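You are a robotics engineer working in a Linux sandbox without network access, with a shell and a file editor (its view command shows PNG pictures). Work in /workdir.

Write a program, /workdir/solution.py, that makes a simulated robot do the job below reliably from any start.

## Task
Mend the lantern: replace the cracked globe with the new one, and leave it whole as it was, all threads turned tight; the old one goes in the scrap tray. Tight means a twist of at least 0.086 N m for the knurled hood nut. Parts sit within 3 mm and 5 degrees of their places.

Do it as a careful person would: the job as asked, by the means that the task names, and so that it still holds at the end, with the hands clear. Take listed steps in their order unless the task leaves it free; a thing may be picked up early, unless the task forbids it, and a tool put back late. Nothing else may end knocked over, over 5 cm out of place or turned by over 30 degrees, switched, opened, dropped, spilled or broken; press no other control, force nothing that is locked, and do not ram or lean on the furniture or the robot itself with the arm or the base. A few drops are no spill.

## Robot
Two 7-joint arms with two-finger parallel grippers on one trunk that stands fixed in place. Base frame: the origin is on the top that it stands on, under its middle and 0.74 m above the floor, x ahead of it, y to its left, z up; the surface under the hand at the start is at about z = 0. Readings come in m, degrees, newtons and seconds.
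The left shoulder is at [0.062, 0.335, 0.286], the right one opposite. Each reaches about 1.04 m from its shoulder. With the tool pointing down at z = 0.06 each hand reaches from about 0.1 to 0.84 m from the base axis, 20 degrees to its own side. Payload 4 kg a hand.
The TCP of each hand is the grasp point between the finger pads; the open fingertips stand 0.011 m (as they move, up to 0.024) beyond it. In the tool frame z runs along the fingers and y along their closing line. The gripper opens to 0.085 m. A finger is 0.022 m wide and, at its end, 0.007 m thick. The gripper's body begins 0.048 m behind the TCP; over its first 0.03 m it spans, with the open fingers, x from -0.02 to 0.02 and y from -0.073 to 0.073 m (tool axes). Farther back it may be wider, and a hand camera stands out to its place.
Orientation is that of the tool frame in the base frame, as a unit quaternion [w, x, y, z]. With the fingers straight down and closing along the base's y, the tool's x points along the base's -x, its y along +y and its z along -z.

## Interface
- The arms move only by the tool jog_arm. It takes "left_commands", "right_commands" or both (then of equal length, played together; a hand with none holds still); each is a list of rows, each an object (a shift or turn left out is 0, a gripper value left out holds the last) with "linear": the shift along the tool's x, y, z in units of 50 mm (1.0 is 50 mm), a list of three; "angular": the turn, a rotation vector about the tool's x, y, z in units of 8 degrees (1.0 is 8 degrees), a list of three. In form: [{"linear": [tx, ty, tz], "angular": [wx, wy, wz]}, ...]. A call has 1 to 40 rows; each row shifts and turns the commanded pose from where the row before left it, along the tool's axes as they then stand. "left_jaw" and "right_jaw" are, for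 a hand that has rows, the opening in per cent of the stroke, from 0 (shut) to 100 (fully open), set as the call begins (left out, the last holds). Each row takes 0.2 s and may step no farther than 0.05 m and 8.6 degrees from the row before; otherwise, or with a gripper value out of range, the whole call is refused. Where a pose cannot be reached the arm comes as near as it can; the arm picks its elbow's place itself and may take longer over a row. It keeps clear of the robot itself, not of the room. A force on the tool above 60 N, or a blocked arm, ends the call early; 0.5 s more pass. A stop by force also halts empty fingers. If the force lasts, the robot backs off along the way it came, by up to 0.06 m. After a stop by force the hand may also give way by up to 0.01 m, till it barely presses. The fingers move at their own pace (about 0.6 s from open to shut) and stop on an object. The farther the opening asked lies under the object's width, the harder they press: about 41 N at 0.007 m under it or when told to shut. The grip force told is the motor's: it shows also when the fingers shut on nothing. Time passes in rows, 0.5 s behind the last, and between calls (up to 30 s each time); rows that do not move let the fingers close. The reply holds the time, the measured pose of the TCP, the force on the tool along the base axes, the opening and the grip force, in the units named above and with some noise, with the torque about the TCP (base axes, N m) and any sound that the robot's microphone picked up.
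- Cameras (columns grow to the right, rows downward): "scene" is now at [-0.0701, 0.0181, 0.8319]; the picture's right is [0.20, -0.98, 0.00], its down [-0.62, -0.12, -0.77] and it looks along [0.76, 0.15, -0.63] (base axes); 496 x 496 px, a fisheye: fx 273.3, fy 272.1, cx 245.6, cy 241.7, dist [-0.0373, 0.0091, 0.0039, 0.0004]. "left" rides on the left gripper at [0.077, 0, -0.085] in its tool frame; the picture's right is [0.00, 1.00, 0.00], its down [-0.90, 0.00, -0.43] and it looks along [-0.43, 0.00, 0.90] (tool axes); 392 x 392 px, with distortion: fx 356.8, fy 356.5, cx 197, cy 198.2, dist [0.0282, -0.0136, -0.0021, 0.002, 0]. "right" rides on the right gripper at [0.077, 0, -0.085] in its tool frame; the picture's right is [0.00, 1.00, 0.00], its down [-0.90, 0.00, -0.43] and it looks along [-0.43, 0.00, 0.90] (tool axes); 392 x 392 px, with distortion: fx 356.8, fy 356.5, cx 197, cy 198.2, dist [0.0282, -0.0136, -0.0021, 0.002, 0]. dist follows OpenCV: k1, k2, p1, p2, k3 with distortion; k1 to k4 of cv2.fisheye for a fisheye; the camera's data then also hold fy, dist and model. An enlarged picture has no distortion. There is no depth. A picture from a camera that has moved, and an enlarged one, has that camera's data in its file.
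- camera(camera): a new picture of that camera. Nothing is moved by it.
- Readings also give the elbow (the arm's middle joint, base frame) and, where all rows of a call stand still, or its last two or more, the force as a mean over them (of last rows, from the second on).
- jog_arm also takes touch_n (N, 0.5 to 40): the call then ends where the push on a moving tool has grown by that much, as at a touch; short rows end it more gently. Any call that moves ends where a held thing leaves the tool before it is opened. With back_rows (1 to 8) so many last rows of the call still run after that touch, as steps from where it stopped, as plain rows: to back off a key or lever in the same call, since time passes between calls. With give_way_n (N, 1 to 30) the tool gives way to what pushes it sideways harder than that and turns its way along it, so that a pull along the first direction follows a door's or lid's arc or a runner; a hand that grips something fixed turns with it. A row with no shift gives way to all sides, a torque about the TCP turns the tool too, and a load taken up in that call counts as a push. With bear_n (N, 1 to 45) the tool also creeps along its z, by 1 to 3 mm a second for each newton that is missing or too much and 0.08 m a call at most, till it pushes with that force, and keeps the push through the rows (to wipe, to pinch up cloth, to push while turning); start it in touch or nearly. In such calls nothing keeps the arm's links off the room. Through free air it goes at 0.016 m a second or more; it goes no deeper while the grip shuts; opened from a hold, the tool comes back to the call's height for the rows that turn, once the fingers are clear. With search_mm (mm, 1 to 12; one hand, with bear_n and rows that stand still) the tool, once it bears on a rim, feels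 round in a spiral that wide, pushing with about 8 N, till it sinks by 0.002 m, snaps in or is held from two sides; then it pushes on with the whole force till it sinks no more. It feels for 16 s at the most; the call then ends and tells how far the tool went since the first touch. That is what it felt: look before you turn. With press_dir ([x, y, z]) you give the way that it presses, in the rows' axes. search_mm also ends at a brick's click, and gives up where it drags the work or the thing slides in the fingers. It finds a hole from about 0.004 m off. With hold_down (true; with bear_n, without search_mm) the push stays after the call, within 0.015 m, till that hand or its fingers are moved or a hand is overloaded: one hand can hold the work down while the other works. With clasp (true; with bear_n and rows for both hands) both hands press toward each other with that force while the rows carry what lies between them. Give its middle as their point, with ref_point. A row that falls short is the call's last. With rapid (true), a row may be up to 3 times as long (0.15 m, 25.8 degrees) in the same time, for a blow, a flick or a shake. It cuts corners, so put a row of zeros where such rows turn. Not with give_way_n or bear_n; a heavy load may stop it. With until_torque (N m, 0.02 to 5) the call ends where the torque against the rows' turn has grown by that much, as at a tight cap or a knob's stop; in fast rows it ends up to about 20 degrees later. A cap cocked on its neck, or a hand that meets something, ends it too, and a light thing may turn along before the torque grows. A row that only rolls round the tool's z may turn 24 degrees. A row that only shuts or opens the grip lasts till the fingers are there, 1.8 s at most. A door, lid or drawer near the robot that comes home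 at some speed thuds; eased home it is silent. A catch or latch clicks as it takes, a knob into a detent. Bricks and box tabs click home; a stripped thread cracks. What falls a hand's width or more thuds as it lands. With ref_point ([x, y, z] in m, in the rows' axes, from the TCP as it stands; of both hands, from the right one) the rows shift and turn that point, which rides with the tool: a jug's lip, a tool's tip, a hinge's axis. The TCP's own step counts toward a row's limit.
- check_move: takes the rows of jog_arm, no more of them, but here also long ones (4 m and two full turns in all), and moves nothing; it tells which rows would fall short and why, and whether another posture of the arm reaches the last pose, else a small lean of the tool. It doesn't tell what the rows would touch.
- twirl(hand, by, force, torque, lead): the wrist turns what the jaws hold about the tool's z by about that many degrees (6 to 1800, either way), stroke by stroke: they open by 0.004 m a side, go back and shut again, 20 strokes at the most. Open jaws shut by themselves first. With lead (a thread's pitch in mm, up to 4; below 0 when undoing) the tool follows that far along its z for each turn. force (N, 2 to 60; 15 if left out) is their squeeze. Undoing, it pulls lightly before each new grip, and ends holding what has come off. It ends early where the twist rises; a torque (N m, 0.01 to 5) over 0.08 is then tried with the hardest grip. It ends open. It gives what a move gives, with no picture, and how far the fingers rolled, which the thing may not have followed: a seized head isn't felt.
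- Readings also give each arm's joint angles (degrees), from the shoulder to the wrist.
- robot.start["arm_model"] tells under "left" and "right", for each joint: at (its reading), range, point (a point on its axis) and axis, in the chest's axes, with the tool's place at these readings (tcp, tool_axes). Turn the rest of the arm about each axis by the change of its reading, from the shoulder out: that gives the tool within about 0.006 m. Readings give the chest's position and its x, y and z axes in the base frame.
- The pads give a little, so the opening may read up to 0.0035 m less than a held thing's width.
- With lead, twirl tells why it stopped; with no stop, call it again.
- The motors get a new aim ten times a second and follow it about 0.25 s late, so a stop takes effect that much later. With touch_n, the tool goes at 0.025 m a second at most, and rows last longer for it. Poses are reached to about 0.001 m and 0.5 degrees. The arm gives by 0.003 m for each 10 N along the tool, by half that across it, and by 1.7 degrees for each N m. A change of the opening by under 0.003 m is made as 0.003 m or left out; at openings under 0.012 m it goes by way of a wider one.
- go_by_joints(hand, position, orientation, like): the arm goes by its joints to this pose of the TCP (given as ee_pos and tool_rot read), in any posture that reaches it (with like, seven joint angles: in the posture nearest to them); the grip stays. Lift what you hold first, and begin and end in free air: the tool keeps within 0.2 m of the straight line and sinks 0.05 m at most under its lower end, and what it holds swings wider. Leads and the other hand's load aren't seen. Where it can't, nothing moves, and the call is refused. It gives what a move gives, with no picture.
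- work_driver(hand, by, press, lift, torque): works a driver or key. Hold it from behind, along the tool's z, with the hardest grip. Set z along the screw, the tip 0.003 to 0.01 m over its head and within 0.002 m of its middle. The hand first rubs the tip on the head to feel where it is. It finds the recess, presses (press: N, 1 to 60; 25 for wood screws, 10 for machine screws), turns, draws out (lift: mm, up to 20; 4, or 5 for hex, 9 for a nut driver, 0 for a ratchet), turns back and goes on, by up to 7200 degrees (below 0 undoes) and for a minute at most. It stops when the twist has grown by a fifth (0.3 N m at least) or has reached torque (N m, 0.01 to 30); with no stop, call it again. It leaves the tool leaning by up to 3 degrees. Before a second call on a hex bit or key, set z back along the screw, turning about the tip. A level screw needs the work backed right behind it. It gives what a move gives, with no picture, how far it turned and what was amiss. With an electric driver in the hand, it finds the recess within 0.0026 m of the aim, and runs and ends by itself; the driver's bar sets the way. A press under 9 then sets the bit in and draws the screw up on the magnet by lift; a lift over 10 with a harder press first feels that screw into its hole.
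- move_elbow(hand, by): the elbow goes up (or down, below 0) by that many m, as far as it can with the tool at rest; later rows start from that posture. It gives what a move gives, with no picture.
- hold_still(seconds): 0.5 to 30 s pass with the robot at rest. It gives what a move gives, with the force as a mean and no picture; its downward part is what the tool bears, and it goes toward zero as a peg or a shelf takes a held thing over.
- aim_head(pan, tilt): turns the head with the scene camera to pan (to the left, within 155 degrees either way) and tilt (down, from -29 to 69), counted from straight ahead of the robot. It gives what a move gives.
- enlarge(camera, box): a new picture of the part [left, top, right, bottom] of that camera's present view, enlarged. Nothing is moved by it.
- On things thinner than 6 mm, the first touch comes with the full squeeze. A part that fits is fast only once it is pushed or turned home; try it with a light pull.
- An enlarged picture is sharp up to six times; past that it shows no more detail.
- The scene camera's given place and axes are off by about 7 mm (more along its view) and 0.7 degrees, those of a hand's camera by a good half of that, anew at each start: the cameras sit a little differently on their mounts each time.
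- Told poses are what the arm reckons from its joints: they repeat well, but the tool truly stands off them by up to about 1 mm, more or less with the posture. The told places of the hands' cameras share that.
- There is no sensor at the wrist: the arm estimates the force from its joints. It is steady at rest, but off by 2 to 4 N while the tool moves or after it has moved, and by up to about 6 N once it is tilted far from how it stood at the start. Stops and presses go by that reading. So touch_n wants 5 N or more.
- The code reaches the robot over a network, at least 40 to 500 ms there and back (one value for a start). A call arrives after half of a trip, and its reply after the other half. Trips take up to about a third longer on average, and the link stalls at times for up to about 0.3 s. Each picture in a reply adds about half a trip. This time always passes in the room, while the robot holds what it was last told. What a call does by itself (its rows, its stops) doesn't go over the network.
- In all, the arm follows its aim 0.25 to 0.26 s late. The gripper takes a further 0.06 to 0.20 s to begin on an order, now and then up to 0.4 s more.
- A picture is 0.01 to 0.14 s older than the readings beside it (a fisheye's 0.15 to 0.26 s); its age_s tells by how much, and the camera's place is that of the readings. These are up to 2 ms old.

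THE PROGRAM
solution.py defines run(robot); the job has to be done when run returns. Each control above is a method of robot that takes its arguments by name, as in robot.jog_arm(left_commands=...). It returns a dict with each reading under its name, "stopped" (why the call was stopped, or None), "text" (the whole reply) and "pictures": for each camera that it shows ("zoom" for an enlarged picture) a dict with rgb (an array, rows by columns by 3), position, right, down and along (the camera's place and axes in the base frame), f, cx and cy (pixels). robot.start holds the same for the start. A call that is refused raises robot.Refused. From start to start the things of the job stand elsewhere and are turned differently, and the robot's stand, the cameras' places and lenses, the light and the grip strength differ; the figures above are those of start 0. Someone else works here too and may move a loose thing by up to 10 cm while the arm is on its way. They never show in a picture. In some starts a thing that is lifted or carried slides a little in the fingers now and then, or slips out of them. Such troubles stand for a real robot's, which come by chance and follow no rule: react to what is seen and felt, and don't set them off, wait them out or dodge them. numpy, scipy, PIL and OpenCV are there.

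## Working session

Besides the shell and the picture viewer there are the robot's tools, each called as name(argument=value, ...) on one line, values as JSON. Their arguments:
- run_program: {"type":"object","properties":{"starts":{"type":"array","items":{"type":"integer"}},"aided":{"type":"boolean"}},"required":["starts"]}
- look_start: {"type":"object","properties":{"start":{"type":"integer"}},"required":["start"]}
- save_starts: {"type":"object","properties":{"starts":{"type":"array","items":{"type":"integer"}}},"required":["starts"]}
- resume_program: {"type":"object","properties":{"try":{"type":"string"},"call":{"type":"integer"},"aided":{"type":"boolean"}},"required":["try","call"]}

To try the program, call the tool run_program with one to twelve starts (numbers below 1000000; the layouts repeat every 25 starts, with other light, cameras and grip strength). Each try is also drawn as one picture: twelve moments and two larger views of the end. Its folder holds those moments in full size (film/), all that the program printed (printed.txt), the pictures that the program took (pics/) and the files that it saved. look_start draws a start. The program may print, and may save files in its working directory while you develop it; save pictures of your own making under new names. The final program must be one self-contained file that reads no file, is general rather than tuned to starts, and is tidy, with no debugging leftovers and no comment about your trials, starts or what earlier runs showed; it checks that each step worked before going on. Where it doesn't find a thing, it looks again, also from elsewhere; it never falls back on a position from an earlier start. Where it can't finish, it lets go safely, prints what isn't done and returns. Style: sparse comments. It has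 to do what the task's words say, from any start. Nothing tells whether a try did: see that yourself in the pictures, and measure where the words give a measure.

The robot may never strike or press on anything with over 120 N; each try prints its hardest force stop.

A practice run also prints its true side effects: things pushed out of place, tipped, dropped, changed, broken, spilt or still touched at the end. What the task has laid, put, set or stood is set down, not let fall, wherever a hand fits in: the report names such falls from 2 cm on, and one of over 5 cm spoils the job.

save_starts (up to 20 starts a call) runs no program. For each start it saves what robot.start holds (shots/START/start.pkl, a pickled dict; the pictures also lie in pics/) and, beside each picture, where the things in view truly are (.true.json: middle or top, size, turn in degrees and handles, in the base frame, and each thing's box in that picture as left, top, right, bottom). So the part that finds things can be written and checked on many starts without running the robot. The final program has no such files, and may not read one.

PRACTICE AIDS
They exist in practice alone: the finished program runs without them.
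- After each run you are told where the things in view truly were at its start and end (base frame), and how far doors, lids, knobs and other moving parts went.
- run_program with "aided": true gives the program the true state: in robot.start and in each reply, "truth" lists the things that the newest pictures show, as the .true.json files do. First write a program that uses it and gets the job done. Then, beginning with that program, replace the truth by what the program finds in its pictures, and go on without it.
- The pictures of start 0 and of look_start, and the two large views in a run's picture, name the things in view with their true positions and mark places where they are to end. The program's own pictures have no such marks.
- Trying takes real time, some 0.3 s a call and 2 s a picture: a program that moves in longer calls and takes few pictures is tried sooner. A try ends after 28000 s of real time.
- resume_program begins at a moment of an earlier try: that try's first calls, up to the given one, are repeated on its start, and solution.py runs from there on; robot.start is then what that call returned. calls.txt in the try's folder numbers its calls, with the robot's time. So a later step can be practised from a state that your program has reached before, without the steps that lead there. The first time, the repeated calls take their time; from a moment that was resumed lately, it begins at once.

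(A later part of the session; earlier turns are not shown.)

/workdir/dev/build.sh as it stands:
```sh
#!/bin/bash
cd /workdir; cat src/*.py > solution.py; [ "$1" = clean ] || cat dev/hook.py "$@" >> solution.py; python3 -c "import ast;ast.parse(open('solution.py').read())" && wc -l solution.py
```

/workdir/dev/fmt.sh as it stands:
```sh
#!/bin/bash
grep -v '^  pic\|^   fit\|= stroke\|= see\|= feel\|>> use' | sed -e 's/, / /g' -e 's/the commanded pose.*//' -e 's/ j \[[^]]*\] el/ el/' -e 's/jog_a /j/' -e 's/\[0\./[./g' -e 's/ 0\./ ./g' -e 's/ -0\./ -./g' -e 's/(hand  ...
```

```bash
cd /workdir && sed -n "40,210p" runs/029_start486/log.txt | grep -v '^  pic\|^   fit\|= stroke\|= see\|>> use' | sed -e 's/ j \[[^]]*\] el/ el/' -e 's/, / /g' -e 's/jog_a /j/' -e 's/\[0\./[./g' -e 's/ 0\./ ./g' -e 's/ -0\./ -./g' -e 's/(hand [a-z]*) //' -e 's/ (force 20) (lead [-0-9.]*)//'| cut -c1-210
```

```text
   CAL ([.2326 .3014 .0] [1.893 -1.9827 -1.2975 -.3353 -.4836 -.349] .0002)
>> bring (nut table)
  = route (nut table) -> (right 0 table [.1374 .1437 .0])
>> pick (nut right 0)
>> unscrew ()
44.6 j1 ((right_jaw 70.59)) [.2333 .3012 .221] [-50.3 -.1] F [3.0 1.0 1.6] Tz .17 g .0605 .1 el .02 
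45.7 j1  [.2331 .3014 .2197] [-49.8 .2] F [2.9 1.2 1.8] Tz .21 g .0605 .1 el .02 
47.3 j5 ((touch_n 6)) [.2327 .3013 .197] [-49.8 -.1] F [3.9 2.8 2.2] Tz .14 g .0605 .0 el .02 
  = feel ([.233 .3013 .1966 -50.0108 .0] .005) -> .0004
48.3 j1  [.2327 .3013 .1967] [-50.3 -.2] F [3.5 3.3 1.9] Tz .13 g .0605 .1 el .02 
49.9 j3 ((right_jaw 17.65)) [.2328 .3019 .197] [-50.2 -.3] F [3.7 4.9 1.8] Tz .15 g .026 34.8 el .02 
53.3 j14 ((bear_n 10)) [.2326 .3018 .1958] [-6.3 -.4] F [-0.2 -2.9 12.0] Tz .01 g .0252 32.3 el .01 
55.1 j3 ((right_jaw 45.88)) [.2326 .3017 .1958] [-6.3 -.3] F [1.2 -1.0 2.3] Tz .03 g .0393 .1 el .01 
56.9 j6  [.2323 .3022 .1898] [-50.1 -.1] F [3.2 -.2 1.5] Tz .05 g .0393 .1 el .02 
57.6 j1  [.2335 .3015 .1959] [-49.9 -.1] F [3.1 -.8 .6] Tz -.04 g .0393 .1 el .02 
   TRUE K[.233 .302 .175] y-28.0 t0
58.6 j1  [.2332 .3014 .1967] [-49.9 -.1] F [3.2 -.7 .3] Tz -.08 g .0393 .0 el .02 
  = regrip_nut (-50.0108) -> .001
70.8 twirl 0 ((by -190.0)) [.2332 .3016 .1973] [140.1 .0] F [2.0 -.4 .6] Tz .04 g .038 .0 el .04 ['fingers rolled: -190.0' 'strokes: 2']
76.2 j24  [.2326 .3019 .1971] [-49.9 .0] F [4.5 .2 1.0] Tz -.05 g .038 .0 el .02 
   TRUE K[.233 .302 .176] y162.0 t0
77.2 j1  [.234 .3007 .1971] [-49.8 .2] F [4.1 .4 1.2] Tz -.02 g .038 .0 el .02 
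78.0 j1  [.232 .3021 .1987] [-50.3 .1] F [4.7 .4 .3] Tz .01 g .038 .0 el .02 
78.8 j1  [.2336 .3011 .1972] [-49.8 -.4] F [4.9 .4 1.3] Tz .17 g .038 .0 el .02 
  = regrip_nut (-50.0108) -> .0016
90.9 twirl 0 ((by -190.0)) [.2326 .302 .1975] [139.8 .4] F [2.4 .2 2.0] Tz .02 g .0393 .0 el .04 ['fingers rolled: -190.0' 'strokes: 2']
96.4 j24  [.2324 .3018 .1973] [-49.9 -.3] F [2.3 1.4 1.3] Tz .07 g .0393 .2 el .02 
   TRUE K[.233 .302 .176] y-18.0 t0
  = regrip_nut (-50.0108) -> .0015
108.8 twirl 0 ((by -190.0)) [.234 .301 .1981] [140.4 .2] F [1.6 .4 .3] Tz -.06 g .0393 .0 el .04 ['fingers rolled: -190.0' 'strokes: 2']
114.1 j24  [.2338 .3012 .1983] [-49.9 -.5] F [2.4 .2 .5] Tz .11 g .0393 .1 el .02 
   TRUE K[.233 .302 .177] y163.0 t0
115.1 j1  [.2329 .3012 .1985] [-49.8 .4] F [2.9 .1 .4] Tz .14 g .0393 .0 el .02 
  = regrip_nut (-50.0108) -> .002
127.2 twirl 0 ((by -190.0)) [.2328 .3016 .1988] [139.9 -.5] F [2.8 -.7 .5] Tz .0 g .0393 .2 el .04 ['fingers rolled: -190.0' 'strokes: 2']
132.6 j24  [.2319 .3021 .1991] [-50.1 .5] F [3.0 -1.8 1.5] Tz .2 g .0393 .1 el .02 
   TRUE K[.233 .302 .177] y-18.0 t0
133.7 j1  [.2337 .3012 .1983] [-49.9 -.3] F [2.6 -.5 1.9] Tz .08 g .0393 .1 el .02 
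134.5 j1  [.233 .3012 .1988] [-49.9 .0] F [2.9 -.7 1.3] Tz .07 g .0393 .0 el .02 
  = regrip_nut (-50.0108) -> .0026
146.7 twirl 0 ((by -190.0)) [.2323 .3021 .1992] [140.1 -.1] F [4.3 .6 2.1] Tz .0 g .0393 .0 el .04 ['fingers rolled: -190.0' 'strokes: 2']
152.1 j24  [.2327 .3022 .1988] [-50.1 .1] F [1.5 .8 -.4] Tz .07 g .0393 .0 el .02 
   TRUE K[.233 .302 .178] y162.0 t0
153.2 j1  [.2329 .3009 .199] [-49.9 .1] F [1.6 1.2 1.1] Tz .13 g .0393 .1 el .02 
153.9 j1  [.2341 .3021 .1986] [-49.9 .1] F [1.7 .3 1.0] Tz .11 g .0393 .0 el .02 
154.7 j1  [.2329 .302 .1984] [-49.9 .1] F [2.8 .5 1.2] Tz .11 g .0393 .1 el .02 
  = regrip_nut (-50.0108) -> .0026
166.8 twirl 0 ((by -190.0)) [.2328 .3016 .1988] [139.8 .1] F [2.1 .4 .9] Tz .08 g .0393 .1 el .04 ['fingers rolled: -190.0' 'strokes: 2']
172.2 j24  [.232 .3021 .1992] [-50.3 -.1] F [3.1 -.2 .8] Tz .09 g .0393 .1 el .02 
   TRUE G[.232 .302 .11] y-65.0 t0; H[.232 .302 .155] y-65.0 t0; K[.233 .302 .178] y-18.0 t0
173.2 j1  [.2335 .3009 .1991] [-49.5 .0] F [2.2 .9 .8] Tz .06 g .0393 .1 el .02 
174.0 j1  [.2328 .302 .201] [-50.1 -.1] F [2.3 -.4 1.0] Tz .08 g .0393 .1 el .02 
174.8 j1  [.2337 .3008 .1992] [-50.1 -.1] F [1.5 -.1 1.4] Tz .12 g .0393 .0 el .02 
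  = regrip_nut (-50.0108) -> .0037
187.0 twirl 0 ((by -190.0)) [.2329 .3016 .1989] [139.8 -.2] F [1.6 .1 -.2] Tz .09 g .0393 .1 el .04 ['fingers rolled: -190.0' 'strokes: 2']
192.3 j24  [.2329 .3015 .1992] [-50.2 -.1] F [3.7 .1 1.1] Tz .1 g .0393 .2 el .02 
   TRUE K[.233 .302 .179] y163.0 t0
193.3 j1  [.2328 .3016 .2001] [-49.9 .3] F [3.8 -.5 1.2] Tz .13 g .0393 .0 el .02 
  = regrip_nut (-50.0108) -> .0041
205.5 twirl 0 ((by -190.0)) [.2333 .3012 .2006] [140.5 -.1] F [1.6 .0 1.5] Tz .03 g .0393 .1 el .04 ['fingers rolled: -190.0' 'strokes: 2']
209.6 j17  [.2332 .3011 .201] [9.8 .2] F [3.7 .0 1.8] Tz .08 g .0393 .1 el .01 
   TRUE K[.233 .302 .179] y-17.0 t0
210.6 j1  [.232 .3008 .1994] [9.9 .2] F [4.8 .2 2.4] Tz .09 g .0393 .0 el .01 
211.4 j1  [.2333 .3021 .2008] [10.3 -.3] F [4.7 .5 1.7] Tz .09 g .0393 .1 el .01 
212.2 j1  [.2318 .3008 .2002] [9.9 .2] F [5.4 .6 .9] Tz .11 g .0393 .1 el .01 
  = regrip_nut (9.9892) -> .0044
213.7 j3 ((right_jaw 17.65)) [.232 .3015 .2009] [9.9 .1] F [5.2 2.5 1.3] Tz .1 g .0248 31.9 el .01 
216.2 j8  [.2324 .3019 .2009] [-50.2 .0] F [1.1 1.5 1.2] Tz .03 g .0248 32.2 el .02 
228.1 twirl 0 ((by -190.0)) [.2337 .3012 .2011] [140.1 .1] F [.8 1.1 .0] Tz .01 g .0384 .1 el .04 ['fingers rolled: -190.0' 'strokes: 2']
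232.0 j17  [.2337 .3013 .2014] [10.1 .1] F [2.9 .1 1.0] Tz .07 g .0384 .0 el .01 
   TRUE G[.233 .301 .11] y-65.0 t0; H[.233 .301 .155] y-65.0 t0; K[.233 .302 .179] y118.0 t0; O[.233 .301 .109] y-65.0 t0
233.0 j1  [.2328 .3009 .2001] [10.2 -.3] F [3.1 .4 1.3] Tz .11 g .038 .1 el .01 
  = regrip_nut (9.9892) -> .0044
234.6 j3 ((right_jaw 17.65)) [.2326 .3013 .2002] [10.2 -.5] F [2.4 1.7 1.3] Tz .12 g .0252 31.7 el .01 
236.8 j8  [.2327 .3014 .2002] [-50.6 -.4] F [1.6 3.7 2.9] Tz .09 g .0252 32.0 el .02 
248.7 twirl 0 ((by -190.0)) [.2334 .3012 .2005] [139.9 -.1] F [2.4 -.4 .3] Tz .07 g .0384 .1 el .04 ['fingers rolled: -190.0' 'strokes: 2']
252.6 j17  [.2329 .3011 .1996] [10.0 -.1] F [2.6 .6 3.5] Tz .08 g .038 .1 el .01 
   TRUE K[.233 .302 .18] y-107.0 t0
253.6 j1  [.2333 .3012 .2027] [10.2 .0] F [2.0 .6 2.2] Tz .0 g .0384 .1 el .01 
254.4 j1  [.233 .3021 .2016] [9.8 -.2] F [2.0 1.3 3.3] Tz .03 g .0384 .1 el .00 
  = regrip_nut (9.9892) -> .0056
255.8 j3 ((right_jaw 17.65)) [.2332 .3018 .2015] [9.8 -.0] F [2.3 -.6 3.6] Tz .05 g .0252 32.6 el .00 
258.1 j8  [.2331 .3014 .2013] [-50.1 .4] F [3.3 -.5 2.6] Tz .06 g .0248 32.1 el .02 
269.9 twirl 0 ((by -190.0)) [.2326 .3017 .2018] [140.1 -.4] F [2.7 .4 2.1] Tz .14 g .0384 .0 el .04 ['fingers rolled: -190.0' 'strokes: 2']
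273.9 j17  [.2323 .3014 .2023] [10.3 .3] F [2.6 .1 1.4] Tz .16 g .0384 .0 el .00 
   TRUE K[.233 .302 .18] y27.0 t0
274.9 j1  [.2329 .3019 .2014] [10.0 -.1] F [2.5 -.3 1.8] Tz .12 g .0384 .0 el .01 
  = regrip_nut (9.9892) -> .0057
276.5 j3 ((right_jaw 17.65)) [.2334 .3017 .2009] [9.9 -.1] F [3.0 -1.1 2.2] Tz .12 g .0252 32.3 el .01 
278.7 j8  [.2335 .3014 .2007] [-50.2 -.0] F [2.6 -1.9 .1] Tz .12 g .0252 32.6 el .02 
290.6 twirl 0 ((by -190.0)) [.2324 .3021 .2013] [140.1 .0] F [2.6 .9 1.6] Tz .13 g .0384 .1 el .04 ['fingers rolled: -190.0' 'strokes: 2']
294.6 j17  [.2319 .302 .2011] [10.1 .1] F [3.4 1.7 1.4] Tz .11 g .0384 .0 el .01 
   TRUE K[.233 .302 .181] y163.0 t0
295.5 j1  [.2334 .301 .202] [10.2 -.0] F [3.0 2.0 .8] Tz .09 g .0384 .0 el .00 
  = regrip_nut (9.9892) -> .0063
297.1 j3 ((right_jaw 17.65)) [.2332 .3015 .2021] [10.2 -.0] F [3.0 3.7 .7] Tz .1 g .0248 32.0 el .00 
300.1 j8  [.2332 .3013 .2019] [-50.1 -.1] F [3.3 1.3 -.4] Tz .13 g .0248 32.1 el .02 
312.7 twirl 0 ((by -190.0)) [.2328 .3016 .2014] [139.8 -.3] F [3.6 .1 .6] Tz .12 g .0384 .0 el .04 ['fingers rolled: -190.0' 'strokes: 2']
316.7 j17  [.2325 .3018 .2012] [9.9 -.1] F [3.7 1.7 1.9] Tz .07 g .0384 .1 el .01 
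   TRUE K[.233 .302 .181] y-63.0 t0
317.7 j1  [.2324 .3015 .2022] [10.1 -.1] F [3.8 1.4 1.3] Tz .02 g .0384 .0 el .00 
  = regrip_nut (9.9892) -> .0062
319.1 j3 ((right_jaw 17.65)) [.2324 .3015 .202] [10.1 .4] F [3.5 1.1 1.2] Tz .06 g .0248 31.9 el .00 
321.3 j8  [.2326 .302 .2019] [-50.1 .3] F [1.9 2.0 2.4] Tz .09 g .0248 32.0 el .02 
340.9 twirl 0 ((by -190.0)) [.2319 .3015 .202] [138.7 -.1] F [2.3 1.7 1.2] Tz .09 g .0384 .0 el .04 ['fingers rolled: -190.0' 'strokes: 3']
344.9 j17  [.2316 .3018 .2018] [10.0 .1] F [3.4 -1.0 2.4] Tz .06 g .0384 .1 el .01 
   TRUE B[.232 .301 .089] y119.0 t0; G[.232 .302 .11] y119.0 t0; H[.232 .302 .155] y119.0 t0; K[.232 .301 .181] y69.0 t0; O[.232 .301 .109] y116.0 t0
345.9 j1  [.2329 .3001 .2029] [10.1 .1] F [3.1 .2 2.7] Tz .05 g .0384 .0 el .01 
346.7 j1  [.2306 .3009 .2014] [10.1 .1] F [4.1 -.5 2.8] Tz .11 g .0384 .1 el .01 
347.5 j1  [.2326 .3012 .203] [10.1 .1] F [2.9 -.4 2.7] Tz .1 g .0384 .0 el .01 
  = regrip_nut (9.9892) -> .0063
```

```bash
cd /workdir && cat dev/fake.py; sed -n 255,300p runs/029_start481/log.txt | dev/fmt.sh; grep -n 'route\|CAL' runs/029_start481/log.txt
```

```text
"""Kinematic stand-in for the robot, with the vision replaced by the truth: tests the planning only."""
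import sys, pickle, glob, time, re, traceback
sys.path.insert(0,'/workdir/dev'); import geo
exec(''.join(open(f).read() for f in sorted(glob.glob('/workdir/src/*.py'))))
np.set_printoptions(suppress=True, linewidth=170, precision=3)
SURV={}
for f in sorted(glob.glob('/workdir/runs/*/survey.pkl')): SURV[int(re.search(r'start(\d+)',f).group(1))%25]=f
class Fake:
    class Refused(Exception): pass
    def __init__(s,i):
        s.start=geo.start(i); s.r=dict(s.start); s.r['stopped']=None; s.t=0; s.rows=0; s.caddy=None; s.near=9
    def set(s,h,p,R):
        s.r=dict(s.r); s.r[h+'_ee_pos']=list(p); s.r[h+'_tool_rot']=list(np.roll(Rotation.from_matrix(R).as_quat(),1)); s.r[h+'_elbow']=[0,0,1]
    def go_by_joints(s,hand,position,orientation,like):
        s.set(hand,position,Rotation.from_quat(np.roll(orientation,-1)).as_matrix()); s.t+=6; return s.r
    def jog_arm(s,**k):
        h='left' if 'left_commands' in k else 'right'; p,R=tool_frame(s.r,h)
        rows=k[h+'_commands']; assert 1<=len(rows)<=40
        for row in rows:
            l=np.array(row.get('linear',[0,0,0]))*0.05; a=np.array(row.get('angular',[0,0,0]))*8
            assert np.linalg.norm(l)<=0.05, l
            assert np.linalg.norm(a)<=8.6 or (np.linalg.norm(a[:2])+np.linalg.norm(l)==0 and abs(a[2])<=24), a
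            p=p+R@l; R=R@Rotation.from_rotvec(a,degrees=True).as_matrix()
            if s.caddy is not None:
                pose=np.r_[p,np.degrees([np.arctan2(R[0,1],-R[1,1]),np.arctan2(R[2,0],-R[2,2])])]; m,r,_=arm_shape(h,pose)
                s.near=min(s.near,(np.hypot(np.maximum(np.linalg.norm(m[:,:2]-s.caddy[:2],axis=1)-0.06,0),np.maximum(m[:,2]-0.1,0))-r).min())
            s.t+=max(0.2,np.linalg.norm(l)/0.025*('touch_n' in k))
        s.t+=0.8; s.set(h,p,R); return s.r
    def __getattr__(s,n): return lambda **k: s.r
class J(Job):
    def survey(self):
        i=self.i; tr=dict(geo.truth(i))
        for hand in SIDE: self.posture(hand, PARKED)
        view=None
        if i in SURV:
            d=pickle.load(open(SURV[i],'rb')); view=View([p for p in d['pics'] if p.get('model')=='fisheye'][0]); tr.update(d['truth']); table=find_table(view)[1]
        C={1:(.209,.513),11:(.259,.563),13:(.259,.563),16:(.31,.613),18:(.309,.613),8:(1.11,.04),22:(1.06,.04)}
        if i in C: self.robot.caddy=np.array(C[i])
        F=tr['lantern leaflet'] if 'lantern leaflet' in tr else None
        leaflet=Frame(F['centre'],F['yaw']) if F else Frame((0.7,0.5),-90)
        if view is None: table=Frame((0.35,0),90)
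        T=tr.get('scrap tray',dict(centre=(0.3,-0.3),yaw=0))
        self.burner.site,self.burner.place='table',at(tr['lantern hood']['centre'],0)
        self.new.site,self.new.place='table',at(tr['new globe']['centre'],0)
        tray=Frame(T['centre'],T['yaw'])
        if view is not None: tray=find_tray(view,table)[1]; leaflet=find_leaflet(view,table)[1]
        self.room=Room(table,leaflet,tray,self.burner,self.parts); self.view=view
        if view is not None: self.room.note_clutter(view)
        self.notes.append(f'clutter {len(self.room.clutter)} L{self.burner.place[:2]} N{self.new.place[:2]} T{self.room.tray.middle[:2]}\n   ')
    def locate_tray(self): pass
    def inspect(self,part): return True
    def check_scrap(self): self.use(None)
    def see(self,rings,place,spread,free='xy'): return at(place,0.168) if rings is NUT and place[2]>0.1 else place
    def see_held(self): return self.pose()[:3]-self.load.grasp(self.grip_lean)*UP,0.0
    def holds(self,part): return True
    def calibrate_camera(self):
        self.choose_fitter(); self.use(self.fitter); pose=self.lookout(); self.travel(pose); low,high=self.stroke(self.hand,pose[:3])
        for turn in ((low+high)/2,high,low): self.travel(make_poses(pose,turn,0))
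        self.mounts[self.hand]=np.zeros(6)
    def tighten(self): self.notes.append('stroke %d'%np.diff(self.stroke(self.hand))[0]); return True
    def route(self,part,goal):
        r=Job.route(self,part,goal); self.notes.append(f'{part.name[:3]}:{r[0][0]}{r[1]}>{r[2][:3]}{r[3][:2].round(2).tolist() if r[2]=="table" else ""}'); return r
if __name__=='__main__':
    for i in map(int,sys.argv[1:]):
        rob=Fake(i); j=J(rob); j.i=i; j.notes=[]; t0=time.process_time()
        try: j.mend()
        except Exception as e: j.notes.append('FAIL '+(repr(e) if isinstance(e,Trouble) else traceback.format_exc()))
        print(i,'' if i in SURV else '(guess)','t %.0f cpu %.0f caddy %.3f'%(rob.t,time.process_time()-t0,rob.near),' '.join(j.notes),flush=True)
361.1 j1  [.3007 .1559 .136] [64.0 -.2] F [.7 1.3 1.0] Tz -.05 g .0853 .1 el .06 
362.0 j1  [.3029 .1557 .1358] [63.9 .2] F [.5 1.5 .4] Tz .1 g .0853 .0 el .06 
362.8 j1  [.3015 .1558 .1359] [63.9 .4] F [.5 1.4 .7] Tz -.01 g .0853 .0 el .06 
365.0 j3 ((right_jaw 52.94)) [.3018 .1561 .1364] [63.9 -.3] F [.7 .4 2.3] Tz -.08 g .0505 18.5 el .06 
367.6 j10  [.3004 .1557 .2493] [64.0 -.0] F [1.0 1.8 .3] Tz .01 g .0505 18.7 el .05 
>> put (cracked globe table [.4818 .2064 .0])
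370.9 j12  [.4834 .2072 .1304] [63.9 .2] F [.1 .3 .2] Tz .03 g .0505 18.3 el .04 
   TRUE O[.484 .208 .102] y-121.0 t0
372.1 j1  [.481 .2059 .1299] [63.9 .1] F [.5 .6 -1.0] Tz .0 g .0505 18.5 el .04 
377.8 j29 ((touch_n 6)) [.4815 .2061 .0603] [63.9 .2] F [1.0 .2 1.5] Tz .14 g .0505 17.8 el .04 ["stopped in row 25 (right hand): TOUCH; 
379.4 j3 ((right_jaw 82.94)) [.4814 .2061 .0602] [63.9 .4] F [1.0 .1 1.5] Tz .11 g .0708 .0 el .04 
381.1 j5  [.4807 .2057 .1306] [64.0 .4] F [-0.6 .4 .3] Tz -.03 g .0708 .0 el .03 
   TRUE O[.482 .207 .033] y-121.0 t0
>> pick (cracked globe right 58)
385.4 j14 ((right_jaw 100.0)) [.4454 .1593 .0844] [52.2 57.8] F [-0.8 1.0 .5] Tz -.19 g .0853 .0 el .05 
389.4 j15 ((touch_n 6)) [.4815 .2072 .0464] [52.1 57.9] F [-0.7 1.2 -.2] Tz -.29 g .0853 .1 el .05 
390.7 j1  [.4824 .2064 .0477] [52.2 58.0] F [-0.8 1.3 .2] Tz -.43 g .0853 .1 el .05 
391.6 j1  [.4813 .2067 .0466] [52.1 58.4] F [-1.9 .8 .3] Tz -.38 g .0853 .1 el .05 
393.7 j3 ((right_jaw 52.94)) [.4812 .2068 .0468] [52.1 58.4] F [-2.1 .6 .8] Tz -.33 g .0499 18.3 el .05 
395.4 j5  [.4819 .2069 .0973] [52.2 57.8] F [-0.7 .6 -.1] Tz -.38 g .0499 18.3 el .04 
396.9 j4  [.4813 .2073 .1565] [52.2 57.8] F [-0.3 1.4 -.3] Tz -.36 g .0499 18.1 el .04 
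403.3 j27  [.2266 -.2179 .1253] [54.3 -31.8] F [.7 -.3 .0] Tz .02 g .0499 18.3 el .05 
404.9 j4  [.2264 -.2182 .0452] [54.2 -32.1] F [-0.6 .0 -.5] Tz .28 g .0499 18.1 el .06 
407.6 j16 ((touch_n 6)) [.2275 -.2176 .0259] [54.7 -32.1] F [-0.8 .1 .9] Tz .11 g .0499 18.3 el .06 ["stopped in row 10 (right hand): TOUCH; 
409.2 j3 ((right_jaw 100.0)) [.2275 -.2176 .0259] [54.7 -32.1] F [-0.8 .3 .5] Tz .11 g .0853 .1 el .06 
410.9 j5  [.2524 -.1825 .0945] [54.7 -32.0] F [-0.1 .3 .7] Tz .07 g .0853 .0 el .06 
411.9 j2  [.2526 -.1826 .124] [54.7 -32.0] F [-0.7 1.0 .9] Tz .2 g .0853 .0 el .05 
## LAID cracked globe [.2185 -.23 .0] top toward 54.434660897429175
>> search (cracked globe)
45:   CAL ([0.3022, 0.1569, 0.0], [-1.9502, -1.3483, -2.092, -0.1657, 0.2479, 0.065], 0.0001)
47:  = route (nut, table) -> (right, 0, table, [0.206, -0.0269, 0.0])
168:  = route (hood, table) -> (right, 0, table, [0.1211, 0.1428, 0.0])
205:  = route (guard, table) -> (right, 0, table, [0.3121, -0.3451, 0.0])
239:  = route (cracked globe, tray) -> (right, 0, table, [0.2908, -0.0269, 0.0])
316:  = route (new globe, tray) -> (left, -15, tray, [0.0657, -0.1595, 0.004])
394:  = route (cracked globe, tray) -> (left, 65, table, [0.2272, -0.2603, 0.0])
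```

```bash
cd /workdir && for r in 475 477 486; do echo == $r; l=$(grep -n '## MEND' runs/029_start$r/log.txt | cut -d: -f1); grep -n '## LAID' runs/029_start$r/log.txt;  sed -n "$l,\$p" runs/029_start$r/log.txt | grep '>> pick\|>> put\|route\|!!\|= sighting\|see_held' | cut -c1-150 | head -40; done
```

```text
== 475
334:## LAID cracked globe [0.2355, 0.4013, 0.0] top toward 45.28427030037834
409:## LAID new globe [0.411, 0.2918, 0.0] top toward 0.2970762541339589
  = route (cracked globe, tray) -> (left, 58, tray, [0.361, -0.2631, 0.004])
>> pick (cracked globe, left, 58)
  = sighting (cracked globe, [0.2383, 0.3996, 0.0], True, method) -> (0.7064, [0.2363, 0.4006, 0.0], 224)
>> put (cracked globe, tray, [0.361, -0.2631, 0.004])
  = see_held () -> ([0.3643, -0.2664, 0.0602], 0.0)
  = route (new globe, lantern) -> (left, 58, table, [0.636, 0.4719, 0.0])
>> pick (new globe, left, 58)
  = sighting (new globe, [0.412, 0.292, 0.0], True, method) -> (0.5648, [0.411, 0.292, 0.0], 182)
>> put (new globe, table, [0.636, 0.4719, 0.0])
  = see_held () -> ([0.6393, 0.4724, 0.0516], 0.0)
  = route (new globe, lantern) -> (left, 0, lantern, [0.4046, 0.037, 0.076])
>> pick (new globe, left, 0)
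>> put (new globe, lantern, [0.4046, 0.037, 0.076])
  = see_held () -> ([0.4055, 0.0369, 0.189], 0.0)
  = route (guard, lantern) -> (left, 0, lantern, [0.4047, 0.0369, 0.076])
>> pick (guard, left, 0)
>> put (guard, lantern, [0.4047, 0.0369, 0.076])
  = see_held () -> ([0.4049, 0.0369, 0.1892], 0.0)
  = route (hood, lantern) -> (left, 0, lantern, [0.4044, 0.0372, 0.142])
>> pick (hood, left, 0)
>> put (hood, lantern, [0.4044, 0.0372, 0.142])
  = see_held () -> ([0.4053, 0.0384, 0.1883], 0.0)
  = route (nut, lantern) -> (left, 0, lantern, [0.405, 0.0373, 0.168])
>> pick (nut, left, 0)
>> put (nut, lantern, [0.405, 0.0373, 0.168])
  = see_held () -> ([0.4052, 0.0372, 0.1904], 0.0)
  = sighting (cracked globe, [0.3619, -0.2645, 0.004], False, method) -> (0.6467, [0.3579, -0.2571, 0.004], None)
== 477
311:## LAID cracked globe [0.0906, 0.1718, 0.0] top toward -8.256615583863706
388:## LAID new globe [0.2117, -0.0642, 0.0] top toward -24.31977002912906
  = route (cracked globe, tray) -> (left, 50, tray, [0.7104, 0.0147, 0.004])
>> pick (cracked globe, left, 50)
  = sighting (cracked globe, [0.0891, 0.1661, 0.0], True, method) -> (0.6096, [0.0901, 0.1641, 0.0], 178)
>> put (cracked globe, tray, [0.7104, 0.0147, 0.004])
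  = see_held () -> ([0.7124, 0.0168, 0.0516], 0.0)
  = route (new globe, lantern) -> (right, -30, table, [0.2254, -0.0703, 0.0])
>> pick (new globe, right, -30)
  = sighting (new globe, [0.2183, -0.0511, 0.0], True, method) -> (0.7897, [0.2223, -0.0501, 0.0], 516)
>> put (new globe, table, [0.2254, -0.0703, 0.0])
  = see_held () -> ([0.2258, -0.0705, 0.05], 0.0)
!! trying again: the new globe is not where it was
  = sighting (new globe, [0.2204, -0.0753, 0.0], False, method, xyz) -> (1.0, [0.2181, -0.0744, -0.0024], None)
  = sighting (new globe, [0.2379, 0.0772, 0.0], False, method, xyz) -> (0.1373, [0.2404, 0.0764, 0.0005], None)
  = sighting (new globe, [0.2079, -0.0753, 0.0], True, method, xyz) -> (0.2468, [0.2149, -0.0643, 0.0], 232)
  = sighting (new globe, [0.1429, 0.1497, 0.0], True, method, xyz) -> (0.3925, [0.1249, 0.1777, 0.0], 146)
  = route (new globe, lantern) -> (left, 0, lantern, [0.4177, 0.0537, 0.076])
>> pick (new globe, left, 0)
>> put (new globe, lantern, [0.4177, 0.0537, 0.076])
  = see_held () -> ([0.4181, 0.0537, 0.1904], 0.0)
  = route (guard, lantern) -> (left, 0, lantern, [0.4176, 0.054, 0.076])
>> pick (guard, left, 0)
>> put (guard, lantern, [0.4176, 0.054, 0.076])
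  = see_held () -> ([0.4184, 0.0535, 0.1889], 0.0)
  = route (hood, lantern) -> (left, 0, lantern, [0.4177, 0.0536, 0.142])
>> pick (hood, left, 0)
>> put (hood, lantern, [0.4177, 0.0536, 0.142])
  = see_held () -> ([0.4172, 0.0529, 0.19], 0.0)
  = route (nut, lantern) -> (left, 0, lantern, [0.4177, 0.0537, 0.168])
>> pick (nut, left, 0)
>> put (nut, lantern, [0.4177, 0.0537, 0.168])
  = see_held () -> ([0.4171, 0.0542, 0.192], 0.0)
  = sighting (cracked globe, [0.7115, 0.014, 0.004], False, method) -> (0.8306, [0.7074, 0.0093, 0.004], None)
== 486
463:## LAID guard [0.3391, -0.013, 0.0] top toward 43.491835841567585
571:## LAID new globe [0.1952, -0.1088, 0.0] top toward 65.09822769955275
  = route (cracked globe, tray) -> (right, 0, tray, [0.3193, -0.3131, 0.004])
>> pick (cracked globe, right, 0)
>> put (cracked globe, tray, [0.3193, -0.3131, 0.004])
  = see_held () -> ([0.3228, -0.3118, 0.0745], 0.0)
  = route (new globe, lantern) -> (right, 50, table, [0.4058, 0.2384, 0.0])
>> pick (new globe, right, 50)
  = sighting (new globe, [0.1831, -0.1039, 0.0], True, method) -> (0.529, [0.1901, -0.1039, 0.0], 258)
>> put (new globe, table, [0.4058, 0.2384, 0.0])
  = see_held () -> ([0.4098, 0.2406, 0.0459], 0.0)
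  = route (new globe, lantern) -> (right, 0, lantern, [0.2318, 0.3007, 0.076])
>> pick (new globe, right, 0)
>> put (new globe, lantern, [0.2318, 0.3007, 0.076])
  = see_held () -> ([0.2308, 0.3015, 0.1882], 0.0)
  = route (guard, lantern) -> (right, 58, table, [0.4347, 0.2989, 0.0])
>> pick (guard, right, 58)
  = sighting (guard, [0.3312, -0.0063, 0.0], True, method) -> (0.552, [0.3312, -0.0063, 0.0], 400)
>> put (guard, table, [0.4347, 0.2989, 0.0])
  = see_held () -> ([0.4378, 0.3008, 0.0515], 0.0)
  = route (guard, lantern) -> (right, 6, lantern, [0.232, 0.3007, 0.076])
>> pick (guard, right, 6)
>> put (guard, lantern, [0.232, 0.3007, 0.076])
  = see_held () -> ([0.2312, 0.3006, 0.1893], 0.0)
  = route (hood, lantern) -> (right, 0, lantern, [0.2317, 0.3005, 0.142])
>> pick (hood, right, 0)
>> put (hood, lantern, [0.2317, 0.3005, 0.142])
  = see_held () -> ([0.2326, 0.3009, 0.1895], 0.0)
  = route (nut, lantern) -> (right, 0, lantern, [0.2321, 0.3007, 0.168])
>> pick (nut, right, 0)
!! trying again: stopped in row 6 (right hand): the held thing left the tool; the commanded pose is now the measured one
  = sighting (nut, [0.1368, 0.1455, 0.0], False, method, xyz) -> (0.9336, [0.1362, 0.145, -0.0015], None)
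  = sighting (nut, [-0.0732, 0.0055, 0.0], False, method, xyz) -> (0.2509, [-0.0662, 0.0093, -0.0017], None)
  = route (nut, lantern) -> (right, 0, lantern, [0.2321, 0.3007, 0.168])
>> pick (nut, right, 0)
>> put (nut, lantern, [0.2321, 0.3007, 0.168])
  = see_held () -> ([0.2312, 0.3017, 0.1909], 0.0)
  = sighting (cracked globe, [0.3186, -0.3132, 0.004], False, method) -> (0.689, [0.3273, -0.3061, 0.004], None)
```

```bash
cd /workdir && dev/build.sh
```

```text
1456 solution.py
```

run_program(starts=[400,501,503,504,507,509,513,515,516,517,519,524], aided=true)

```text
start 400: the program ran to its end; ended at 451 s after 184 calls; force stops 0; side effects: none; picture: runs/030_start400/film.png
truly, at the start (base frame, m): lantern burner middle [0.404, 0.038, 0.089], turned -91.0 degrees; new globe middle [0.413, 0.283, 0.033], turned 56.0 degrees; globe guard middle [0.404, 0.038, 0.11], turned -91.0 degrees; lantern hood middle [0.404, 0.038, 0.155], turned -91.0 degrees; knurled hood nut middle [0.404, 0.038, 0.175], turned -91.0 degrees; cracked globe middle [0.404, 0.038, 0.109], turned -91.0 degrees; scrap tray top [0.36, -0.27, 0.004], turned -90.0 degrees
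truly, at the end (base frame, m): lantern burner middle [0.404, 0.038, 0.089], turned -92.0 degrees; new globe middle [0.403, 0.038, 0.109], turned 60.0 degrees; globe guard middle [0.134, -0.096, 0.031], turned 174.0 degrees; lantern hood middle [0.602, 0.288, 0.014], turned -92.0 degrees; knurled hood nut middle [0.213, 0.107, 0.007], turned -133.0 degrees; cracked globe middle [0.358, -0.272, 0.037], turned -90.0 degrees; scrap tray top [0.36, -0.27, 0.004], turned -90.0 degrees
truly, parts that move: starch caddy lid turns from 0 (shut) to 105 (open) degrees: -0 at the start, -0 to -0 on the way, -0 at the end
trying again: stopped in row 16 (left hand): the held thing left the tool; the commanded pose is now the measured one
trying again: stopped in row 1 (left hand): the held thing left the tool; the commanded pose is now the measured one
trying again: no hand can bring the guard to the lantern
trying again: no hand can bring the guard to the lantern
trying again: no hand can bring the guard to the lantern
trying again: no hand can bring the guard to the lantern
trying again: no hand can bring the guard to the lantern
trying again: no hand can bring the guard to the lantern
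giving up: no hand can bring the guard to the lantern
not done: the nut is not in its place at the lantern
not done: the hood is not in its place at the lantern
not done: the guard is not in its place at the lantern
not done: the nut has not been turned tight

start 501: the program ran to its end; ended at 885 s after 296 calls; force stops 0; side effects: none; picture: runs/030_start501/film.png
truly, at the start (base frame, m): lantern burner middle [0.239, 0.01, 0.089], turned -88.0 degrees; new globe middle [0.19, 0.368, 0.033], turned 32.0 degrees; globe guard middle [0.239, 0.01, 0.11], turned -88.0 degrees; lantern hood middle [0.239, 0.01, 0.155], turned -88.0 degrees; knurled hood nut middle [0.239, 0.01, 0.175], turned -88.0 degrees; cracked globe middle [0.239, 0.01, 0.109], turned -88.0 degrees; scrap tray top [0.26, -0.37, 0.004], turned -90.0 degrees; lantern leaflet middle [0.503, -0.171, 0.133], turned -95.0 degrees; scrap tray middle [0.26, -0.37, 0.013], turned -90.0 degrees
truly, at the end (base frame, m): lantern burner middle [0.24, 0.01, 0.089], turned -92.0 degrees; globe guard middle [0.238, 0.009, 0.11], turned -91.0 degrees; lantern hood middle [0.24, 0.009, 0.155], turned -89.0 degrees; knurled hood nut middle [0.24, 0.01, 0.175], turned 13.0 degrees; cracked globe middle [0.258, -0.372, 0.037], turned -101.0 degrees; scrap tray top [0.26, -0.37, 0.004], turned -90.0 degrees
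truly, parts that move: starch caddy lid turns from 0 (shut) to 105 (open) degrees: -0 at the start, -0 to -0 on the way, -0 at the end

start 503: the program ran to its end; ended at 756 s after 273 calls; force stops 0; side effects: none; picture: runs/030_start503/film.png
truly, at the start (base frame, m): lantern burner middle [0.469, 0.013, 0.089], turned 177.0 degrees; new globe middle [0.616, 0.099, 0.033], turned -96.0 degrees; globe guard middle [0.469, 0.013, 0.11], turned 177.0 degrees; lantern hood middle [0.469, 0.013, 0.155], turned 177.0 degrees; knurled hood nut middle [0.469, 0.013, 0.175], turned 177.0 degrees; cracked globe middle [0.469, 0.013, 0.109], turned 177.0 degrees; scrap tray top [0.18, -0.01, 0.004], turned -180.0 degrees; lantern leaflet middle [0.573, -0.249, 0.133], turned 179.0 degrees; scrap tray middle [0.18, -0.01, 0.013], turned -180.0 degrees
truly, at the end (base frame, m): lantern burner middle [0.468, 0.013, 0.089], turned 178.0 degrees; new globe middle [0.468, 0.012, 0.109], turned -95.0 degrees; globe guard middle [0.47, 0.011, 0.11], turned 178.0 degrees; lantern hood middle [0.469, 0.012, 0.155], turned 178.0 degrees; knurled hood nut middle [0.468, 0.013, 0.175], turned -44.0 degrees; cracked globe middle [0.179, -0.013, 0.037], turned 177.0 degrees; scrap tray top [0.18, -0.01, 0.004], turned 180.0 degrees

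start 504: the program ran to its end; ended at 810 s after 295 calls; force stops 0; side effects: none; picture: runs/030_start504/film.png
truly, at the start (base frame, m): lantern burner middle [0.308, 0.053, 0.089], turned -145.0 degrees; new globe middle [0.313, 0.228, 0.033], turned 92.0 degrees; globe guard middle [0.308, 0.053, 0.11], turned -145.0 degrees; lantern hood middle [0.308, 0.053, 0.155], turned -145.0 degrees; knurled hood nut middle [0.308, 0.053, 0.175], turned -145.0 degrees; cracked globe middle [0.308, 0.053, 0.109], turned -145.0 degrees; scrap tray top [0.36, -0.27, 0.004], turned -90.0 degrees; lantern leaflet middle [0.593, -0.116, 0.133], turned -108.0 degrees; scrap tray middle [0.36, -0.27, 0.013], turned -90.0 degrees
truly, at the end (base frame, m): lantern burner middle [0.308, 0.054, 0.089], turned -145.0 degrees; new globe middle [0.308, 0.054, 0.109], turned 91.0 degrees; globe guard middle [0.309, 0.054, 0.11], turned -144.0 degrees; lantern hood middle [0.308, 0.054, 0.155], turned -144.0 degrees; knurled hood nut middle [0.308, 0.054, 0.175], turned 11.0 degrees; cracked globe middle [0.363, -0.272, 0.037], turned -144.0 degrees; scrap tray top [0.36, -0.27, 0.004], turned -90.0 degrees
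truly, parts that move: starch caddy lid turns from 0 (shut) to 105 (open) degrees: -0 at the start, -0 to -0 on the way, -0 at the end
trying again: the guard is not where it was

start 507: the program ran to its end; ended at 923 s after 335 calls; force stops 0; side effects: none; picture: runs/030_start507/film.png
truly, at the start (base frame, m): lantern burner middle [0.558, 0.0, 0.089], turned -162.0 degrees; new globe middle [0.904, -0.097, 0.033], turned 170.0 degrees; globe guard middle [0.558, 0.0, 0.11], turned -162.0 degrees; lantern hood middle [0.558, 0.0, 0.155], turned -162.0 degrees; knurled hood nut middle [0.558, 0.0, 0.175], turned -162.0 degrees; cracked globe middle [0.558, 0.0, 0.109], turned -162.0 degrees; scrap tray top [0.18, -0.01, 0.004], turned -180.0 degrees; lantern leaflet middle [0.485, -0.243, 0.133], turned -171.0 degrees; scrap tray middle [0.18, -0.01, 0.013], turned -180.0 degrees
truly, at the end (base frame, m): lantern burner middle [0.557, 0.0, 0.089], turned -162.0 degrees; new globe middle [0.558, -0.001, 0.109], turned 170.0 degrees; globe guard middle [0.558, -0.001, 0.11], turned -169.0 degrees; lantern hood middle [0.558, 0.0, 0.155], turned -163.0 degrees; knurled hood nut middle [0.557, 0.0, 0.175], turned 140.0 degrees; cracked globe middle [0.182, -0.015, 0.037], turned -161.0 degrees
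truly, parts that move: starch caddy lid turns from 0 (shut) to 105 (open) degrees: -0 at the start, -0 to -0 on the way, -0 at the end
trying again: stopped in row 5 (left hand): the held thing left the tool; the commanded pose is now the measured one

start 509: the program ran to its end; ended at 865 s after 289 calls; force stops 0; side effects: none; picture: runs/030_start509/film.png
truly, at the start (base frame, m): lantern burner middle [0.361, 0.134, 0.089], turned -108.0 degrees; new globe middle [0.305, 0.274, 0.033], turned -92.0 degrees; globe guard middle [0.361, 0.134, 0.11], turned -108.0 degrees; lantern hood middle [0.361, 0.134, 0.155], turned -108.0 degrees; knurled hood nut middle [0.361, 0.134, 0.175], turned -108.0 degrees; cracked globe middle [0.361, 0.134, 0.109], turned -108.0 degrees; scrap tray top [0.36, -0.27, 0.004], turned -90.0 degrees; lantern leaflet middle [0.599, 0.097, 0.133], turned -104.0 degrees; starch caddy lid middle [0.31, 0.613, 0.094], turned to -0.0 degrees (shut 0.0, open 105.0); scrap tray middle [0.36, -0.27, 0.013], turned -90.0 degrees
truly, at the end (base frame, m): lantern burner middle [0.362, 0.134, 0.089], turned -110.0 degrees; new globe middle [0.362, 0.135, 0.109], turned -93.0 degrees; globe guard middle [0.363, 0.135, 0.11], turned -111.0 degrees; lantern hood middle [0.362, 0.134, 0.155], turned -109.0 degrees; knurled hood nut middle [0.362, 0.134, 0.175], turned 40.0 degrees; cracked globe middle [0.355, -0.278, 0.037], turned -108.0 degrees; scrap tray top [0.36, -0.27, 0.004], turned -90.0 degrees
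truly, parts that move: starch caddy lid turns from 0 (shut) to 105 (open) degrees: -0 at the start, -0 to -0 on the way, -0 at the end

start 513: the program ran to its end; ended at 796 s after 270 calls; force stops 0; side effects: none; picture: runs/030_start513/film.png
truly, at the start (base frame, m): lantern burner middle [0.222, 0.032, 0.089], turned -164.0 degrees; new globe middle [0.262, 0.358, 0.033], turned -108.0 degrees; globe guard middle [0.222, 0.032, 0.11], turned -164.0 degrees; lantern hood middle [0.222, 0.032, 0.155], turned -164.0 degrees; knurled hood nut middle [0.222, 0.032, 0.175], turned -164.0 degrees; scrap tray top [0.31, -0.32, 0.004], turned -90.0 degrees; lantern leaflet middle [0.519, -0.091, 0.133], turned -88.0 degrees; scrap tray middle [0.31, -0.32, 0.013], turned -90.0 degrees
truly, at the end (base frame, m): lantern burner middle [0.222, 0.031, 0.089], turned -166.0 degrees; new globe middle [0.221, 0.03, 0.109], turned -109.0 degrees; globe guard middle [0.222, 0.03, 0.11], turned -166.0 degrees; lantern hood middle [0.221, 0.031, 0.155], turned -166.0 degrees; knurled hood nut middle [0.222, 0.031, 0.175], turned -8.0 degrees; cracked globe middle [0.312, -0.319, 0.037], turned -171.0 degrees; scrap tray top [0.31, -0.32, 0.004], turned -90.0 degrees
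truly, parts that move: starch caddy lid turns from 0 (shut) to 105 (open) degrees: -0 at the start, -0 to -0 on the way, -0 at the end

start 515: the program ran to its end; ended at 688 s after 259 calls; force stops 0; side effects: none; picture: runs/030_start515/film.png
truly, at the start (base frame, m): lantern burner middle [0.332, 0.287, 0.089], turned -111.0 degrees; new globe middle [0.236, 0.055, 0.033], turned 138.0 degrees; globe guard middle [0.332, 0.287, 0.11], turned -111.0 degrees; lantern hood middle [0.332, 0.287, 0.155], turned -111.0 degrees; knurled hood nut middle [0.332, 0.287, 0.175], turned -111.0 degrees; cracked globe middle [0.332, 0.287, 0.109], turned -111.0 degrees; scrap tray top [0.36, -0.27, 0.004], turned -90.0 degrees; lantern leaflet middle [0.656, 0.029, 0.133], turned -87.0 degrees; starch caddy lid middle [0.31, 0.613, 0.094], turned to -0.0 degrees (shut 0.0, open 105.0); starch caddy middle [0.31, 0.61, 0.045], turned -167.0 degrees
truly, at the end (base frame, m): lantern burner middle [0.332, 0.287, 0.089], turned -111.0 degrees; new globe middle [0.333, 0.288, 0.109], turned 137.0 degrees; globe guard middle [0.334, 0.288, 0.11], turned -112.0 degrees; lantern hood middle [0.332, 0.287, 0.155], turned -113.0 degrees; knurled hood nut middle [0.332, 0.287, 0.175], turned 72.0 degrees; cracked globe middle [0.358, -0.271, 0.037], turned -111.0 degrees; scrap tray top [0.36, -0.27, 0.004], turned -90.0 degrees
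truly, parts that move: starch caddy lid turns from 0 (shut) to 105 (open) degrees: -0 at the start, -0 to -0 on the way, -0 at the end

start 516: the program ran to its end; ended at 761 s after 285 calls; force stops 0; side effects: none; picture: runs/030_start516/film.png
truly, at the start (base frame, m): lantern burner middle [0.177, 0.166, 0.089], turned -99.0 degrees; new globe middle [0.336, 0.355, 0.033], turned -132.0 degrees; globe guard middle [0.177, 0.166, 0.11], turned -99.0 degrees; lantern hood middle [0.177, 0.166, 0.155], turned -99.0 degrees; knurled hood nut middle [0.177, 0.166, 0.175], turned -99.0 degrees; scrap tray top [0.36, -0.27, 0.004], turned -90.0 degrees; starch caddy lid middle [0.31, 0.613, 0.094], turned to -0.0 degrees (shut 0.0, open 105.0); starch caddy middle [0.31, 0.61, 0.045], turned -167.0 degrees
truly, at the end (base frame, m): lantern burner middle [0.176, 0.165, 0.089], turned -103.0 degrees; new globe middle [0.176, 0.166, 0.109], turned -126.0 degrees; globe guard middle [0.176, 0.166, 0.11], turned -104.0 degrees; lantern hood middle [0.175, 0.165, 0.155], turned -104.0 degrees; knurled hood nut middle [0.176, 0.165, 0.175], turned -21.0 degrees; cracked globe middle [0.364, -0.277, 0.037], turned -99.0 degrees; scrap tray top [0.36, -0.27, 0.004], turned -90.0 degrees
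truly, parts that move: starch caddy lid turns from 0 (shut) to 105 (open) degrees: -0 at the start, -0 to -0 on the way, -0 at the end
trying again: the fingers met something over the guard
trying again: the guard is not where it was

start 517: the program ran to its end; ended at 808 s after 270 calls; force stops 0; side effects: none; picture: runs/030_start517/film.png
truly, at the start (base frame, m): lantern burner middle [0.243, 0.06, 0.089], turned -121.0 degrees; new globe middle [0.296, 0.26, 0.033], turned 60.0 degrees; globe guard middle [0.243, 0.06, 0.11], turned -121.0 degrees; lantern hood middle [0.243, 0.06, 0.155], turned -121.0 degrees; knurled hood nut middle [0.243, 0.06, 0.175], turned -121.0 degrees; cracked globe middle [0.243, 0.06, 0.109], turned -121.0 degrees; scrap tray top [0.36, -0.27, 0.004], turned -90.0 degrees; lantern leaflet middle [0.607, -0.072, 0.133], turned -73.0 degrees; scrap tray middle [0.36, -0.27, 0.013], turned -90.0 degrees
truly, at the end (base frame, m): lantern burner middle [0.243, 0.06, 0.089], turned -122.0 degrees; new globe middle [0.243, 0.061, 0.109], turned 59.0 degrees; globe guard middle [0.244, 0.061, 0.11], turned -123.0 degrees; lantern hood middle [0.243, 0.061, 0.155], turned -116.0 degrees; knurled hood nut middle [0.243, 0.06, 0.175], turned -31.0 degrees; cracked globe middle [0.362, -0.275, 0.037], turned -121.0 degrees; scrap tray top [0.36, -0.27, 0.004], turned -90.0 degrees
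truly, parts that move: starch caddy lid turns from 0 (shut) to 105 (open) degrees: -0 at the start, -0 to -0 on the way, -0 at the end

start 519: the program ran to its end; ended at 804 s after 315 calls; force stops 0; side effects: none; picture: runs/030_start519/film.png
truly, at the start (base frame, m): lantern burner middle [0.479, 0.132, 0.089], turned -147.0 degrees; new globe middle [0.804, -0.046, 0.033], turned 15.0 degrees; globe guard middle [0.479, 0.132, 0.11], turned -147.0 degrees; lantern hood middle [0.479, 0.132, 0.155], turned -147.0 degrees; knurled hood nut middle [0.479, 0.132, 0.175], turned -147.0 degrees; cracked globe middle [0.479, 0.132, 0.109], turned -147.0 degrees; scrap tray top [0.23, -0.01, 0.004], turned -180.0 degrees; lantern leaflet middle [0.373, -0.269, 0.133], turned -174.0 degrees; scrap tray middle [0.23, -0.01, 0.013], turned -180.0 degrees
truly, at the end (base frame, m): lantern burner middle [0.479, 0.133, 0.089], turned -147.0 degrees; new globe middle [0.479, 0.132, 0.109], turned 16.0 degrees; globe guard middle [0.479, 0.132, 0.11], turned -146.0 degrees; lantern hood middle [0.48, 0.133, 0.155], turned -150.0 degrees; knurled hood nut middle [0.479, 0.133, 0.175], turned 144.0 degrees; cracked globe middle [0.233, -0.016, 0.037], turned -147.0 degrees; scrap tray top [0.23, -0.01, 0.004], turned -180.0 degrees

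start 524: the program ran to its end; ended at 467 s after 200 calls; force stops 0; side effects: none; picture: runs/030_start524/film.png
truly, at the start (base frame, m): lantern burner middle [0.264, 0.073, 0.089], turned -130.0 degrees; new globe middle [0.221, 0.336, 0.033], turned -64.0 degrees; globe guard middle [0.264, 0.073, 0.11], turned -130.0 degrees; lantern hood middle [0.264, 0.073, 0.155], turned -130.0 degrees; knurled hood nut middle [0.264, 0.073, 0.175], turned -130.0 degrees; cracked globe middle [0.264, 0.073, 0.109], turned -130.0 degrees; scrap tray top [0.31, -0.32, 0.004], turned -90.0 degrees; lantern leaflet middle [0.566, -0.147, 0.133], turned -86.0 degrees; starch caddy lid middle [0.26, 0.563, 0.094], turned to -0.0 degrees (shut 0.0, open 105.0)
truly, at the end (base frame, m): lantern burner middle [0.264, 0.072, 0.089], turned -129.0 degrees; new globe middle [0.264, 0.072, 0.109], turned -65.0 degrees; globe guard middle [0.174, -0.02, 0.034], turned -160.0 degrees; lantern hood middle [0.195, -0.094, 0.014], turned -131.0 degrees; knurled hood nut middle [0.315, -0.121, 0.007], turned -118.0 degrees; cracked globe middle [0.311, -0.321, 0.037], turned -129.0 degrees; scrap tray top [0.31, -0.32, 0.004], turned -90.0 degrees
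truly, parts that move: starch caddy lid turns from 0 (shut) to 105 (open) degrees: -0 at the start, -0 to -0 on the way, -0 at the end
trying again: stopped in row 5 (right hand): the held thing left the tool; the commanded pose is now the measured one
trying again: no hand can bring the guard to the lantern
trying again: no hand can bring the guard to the lantern
trying again: no hand can bring the guard to the lantern
trying again: no hand can bring the guard to the lantern
trying again: no hand can bring the guard to the lantern
giving up: no hand can bring the guard to the lantern
not done: the nut is not in its place at the lantern
not done: the hood is not in its place at the lantern
not done: the guard is not in its place at the lantern
not done: the nut has not been turned tight
```

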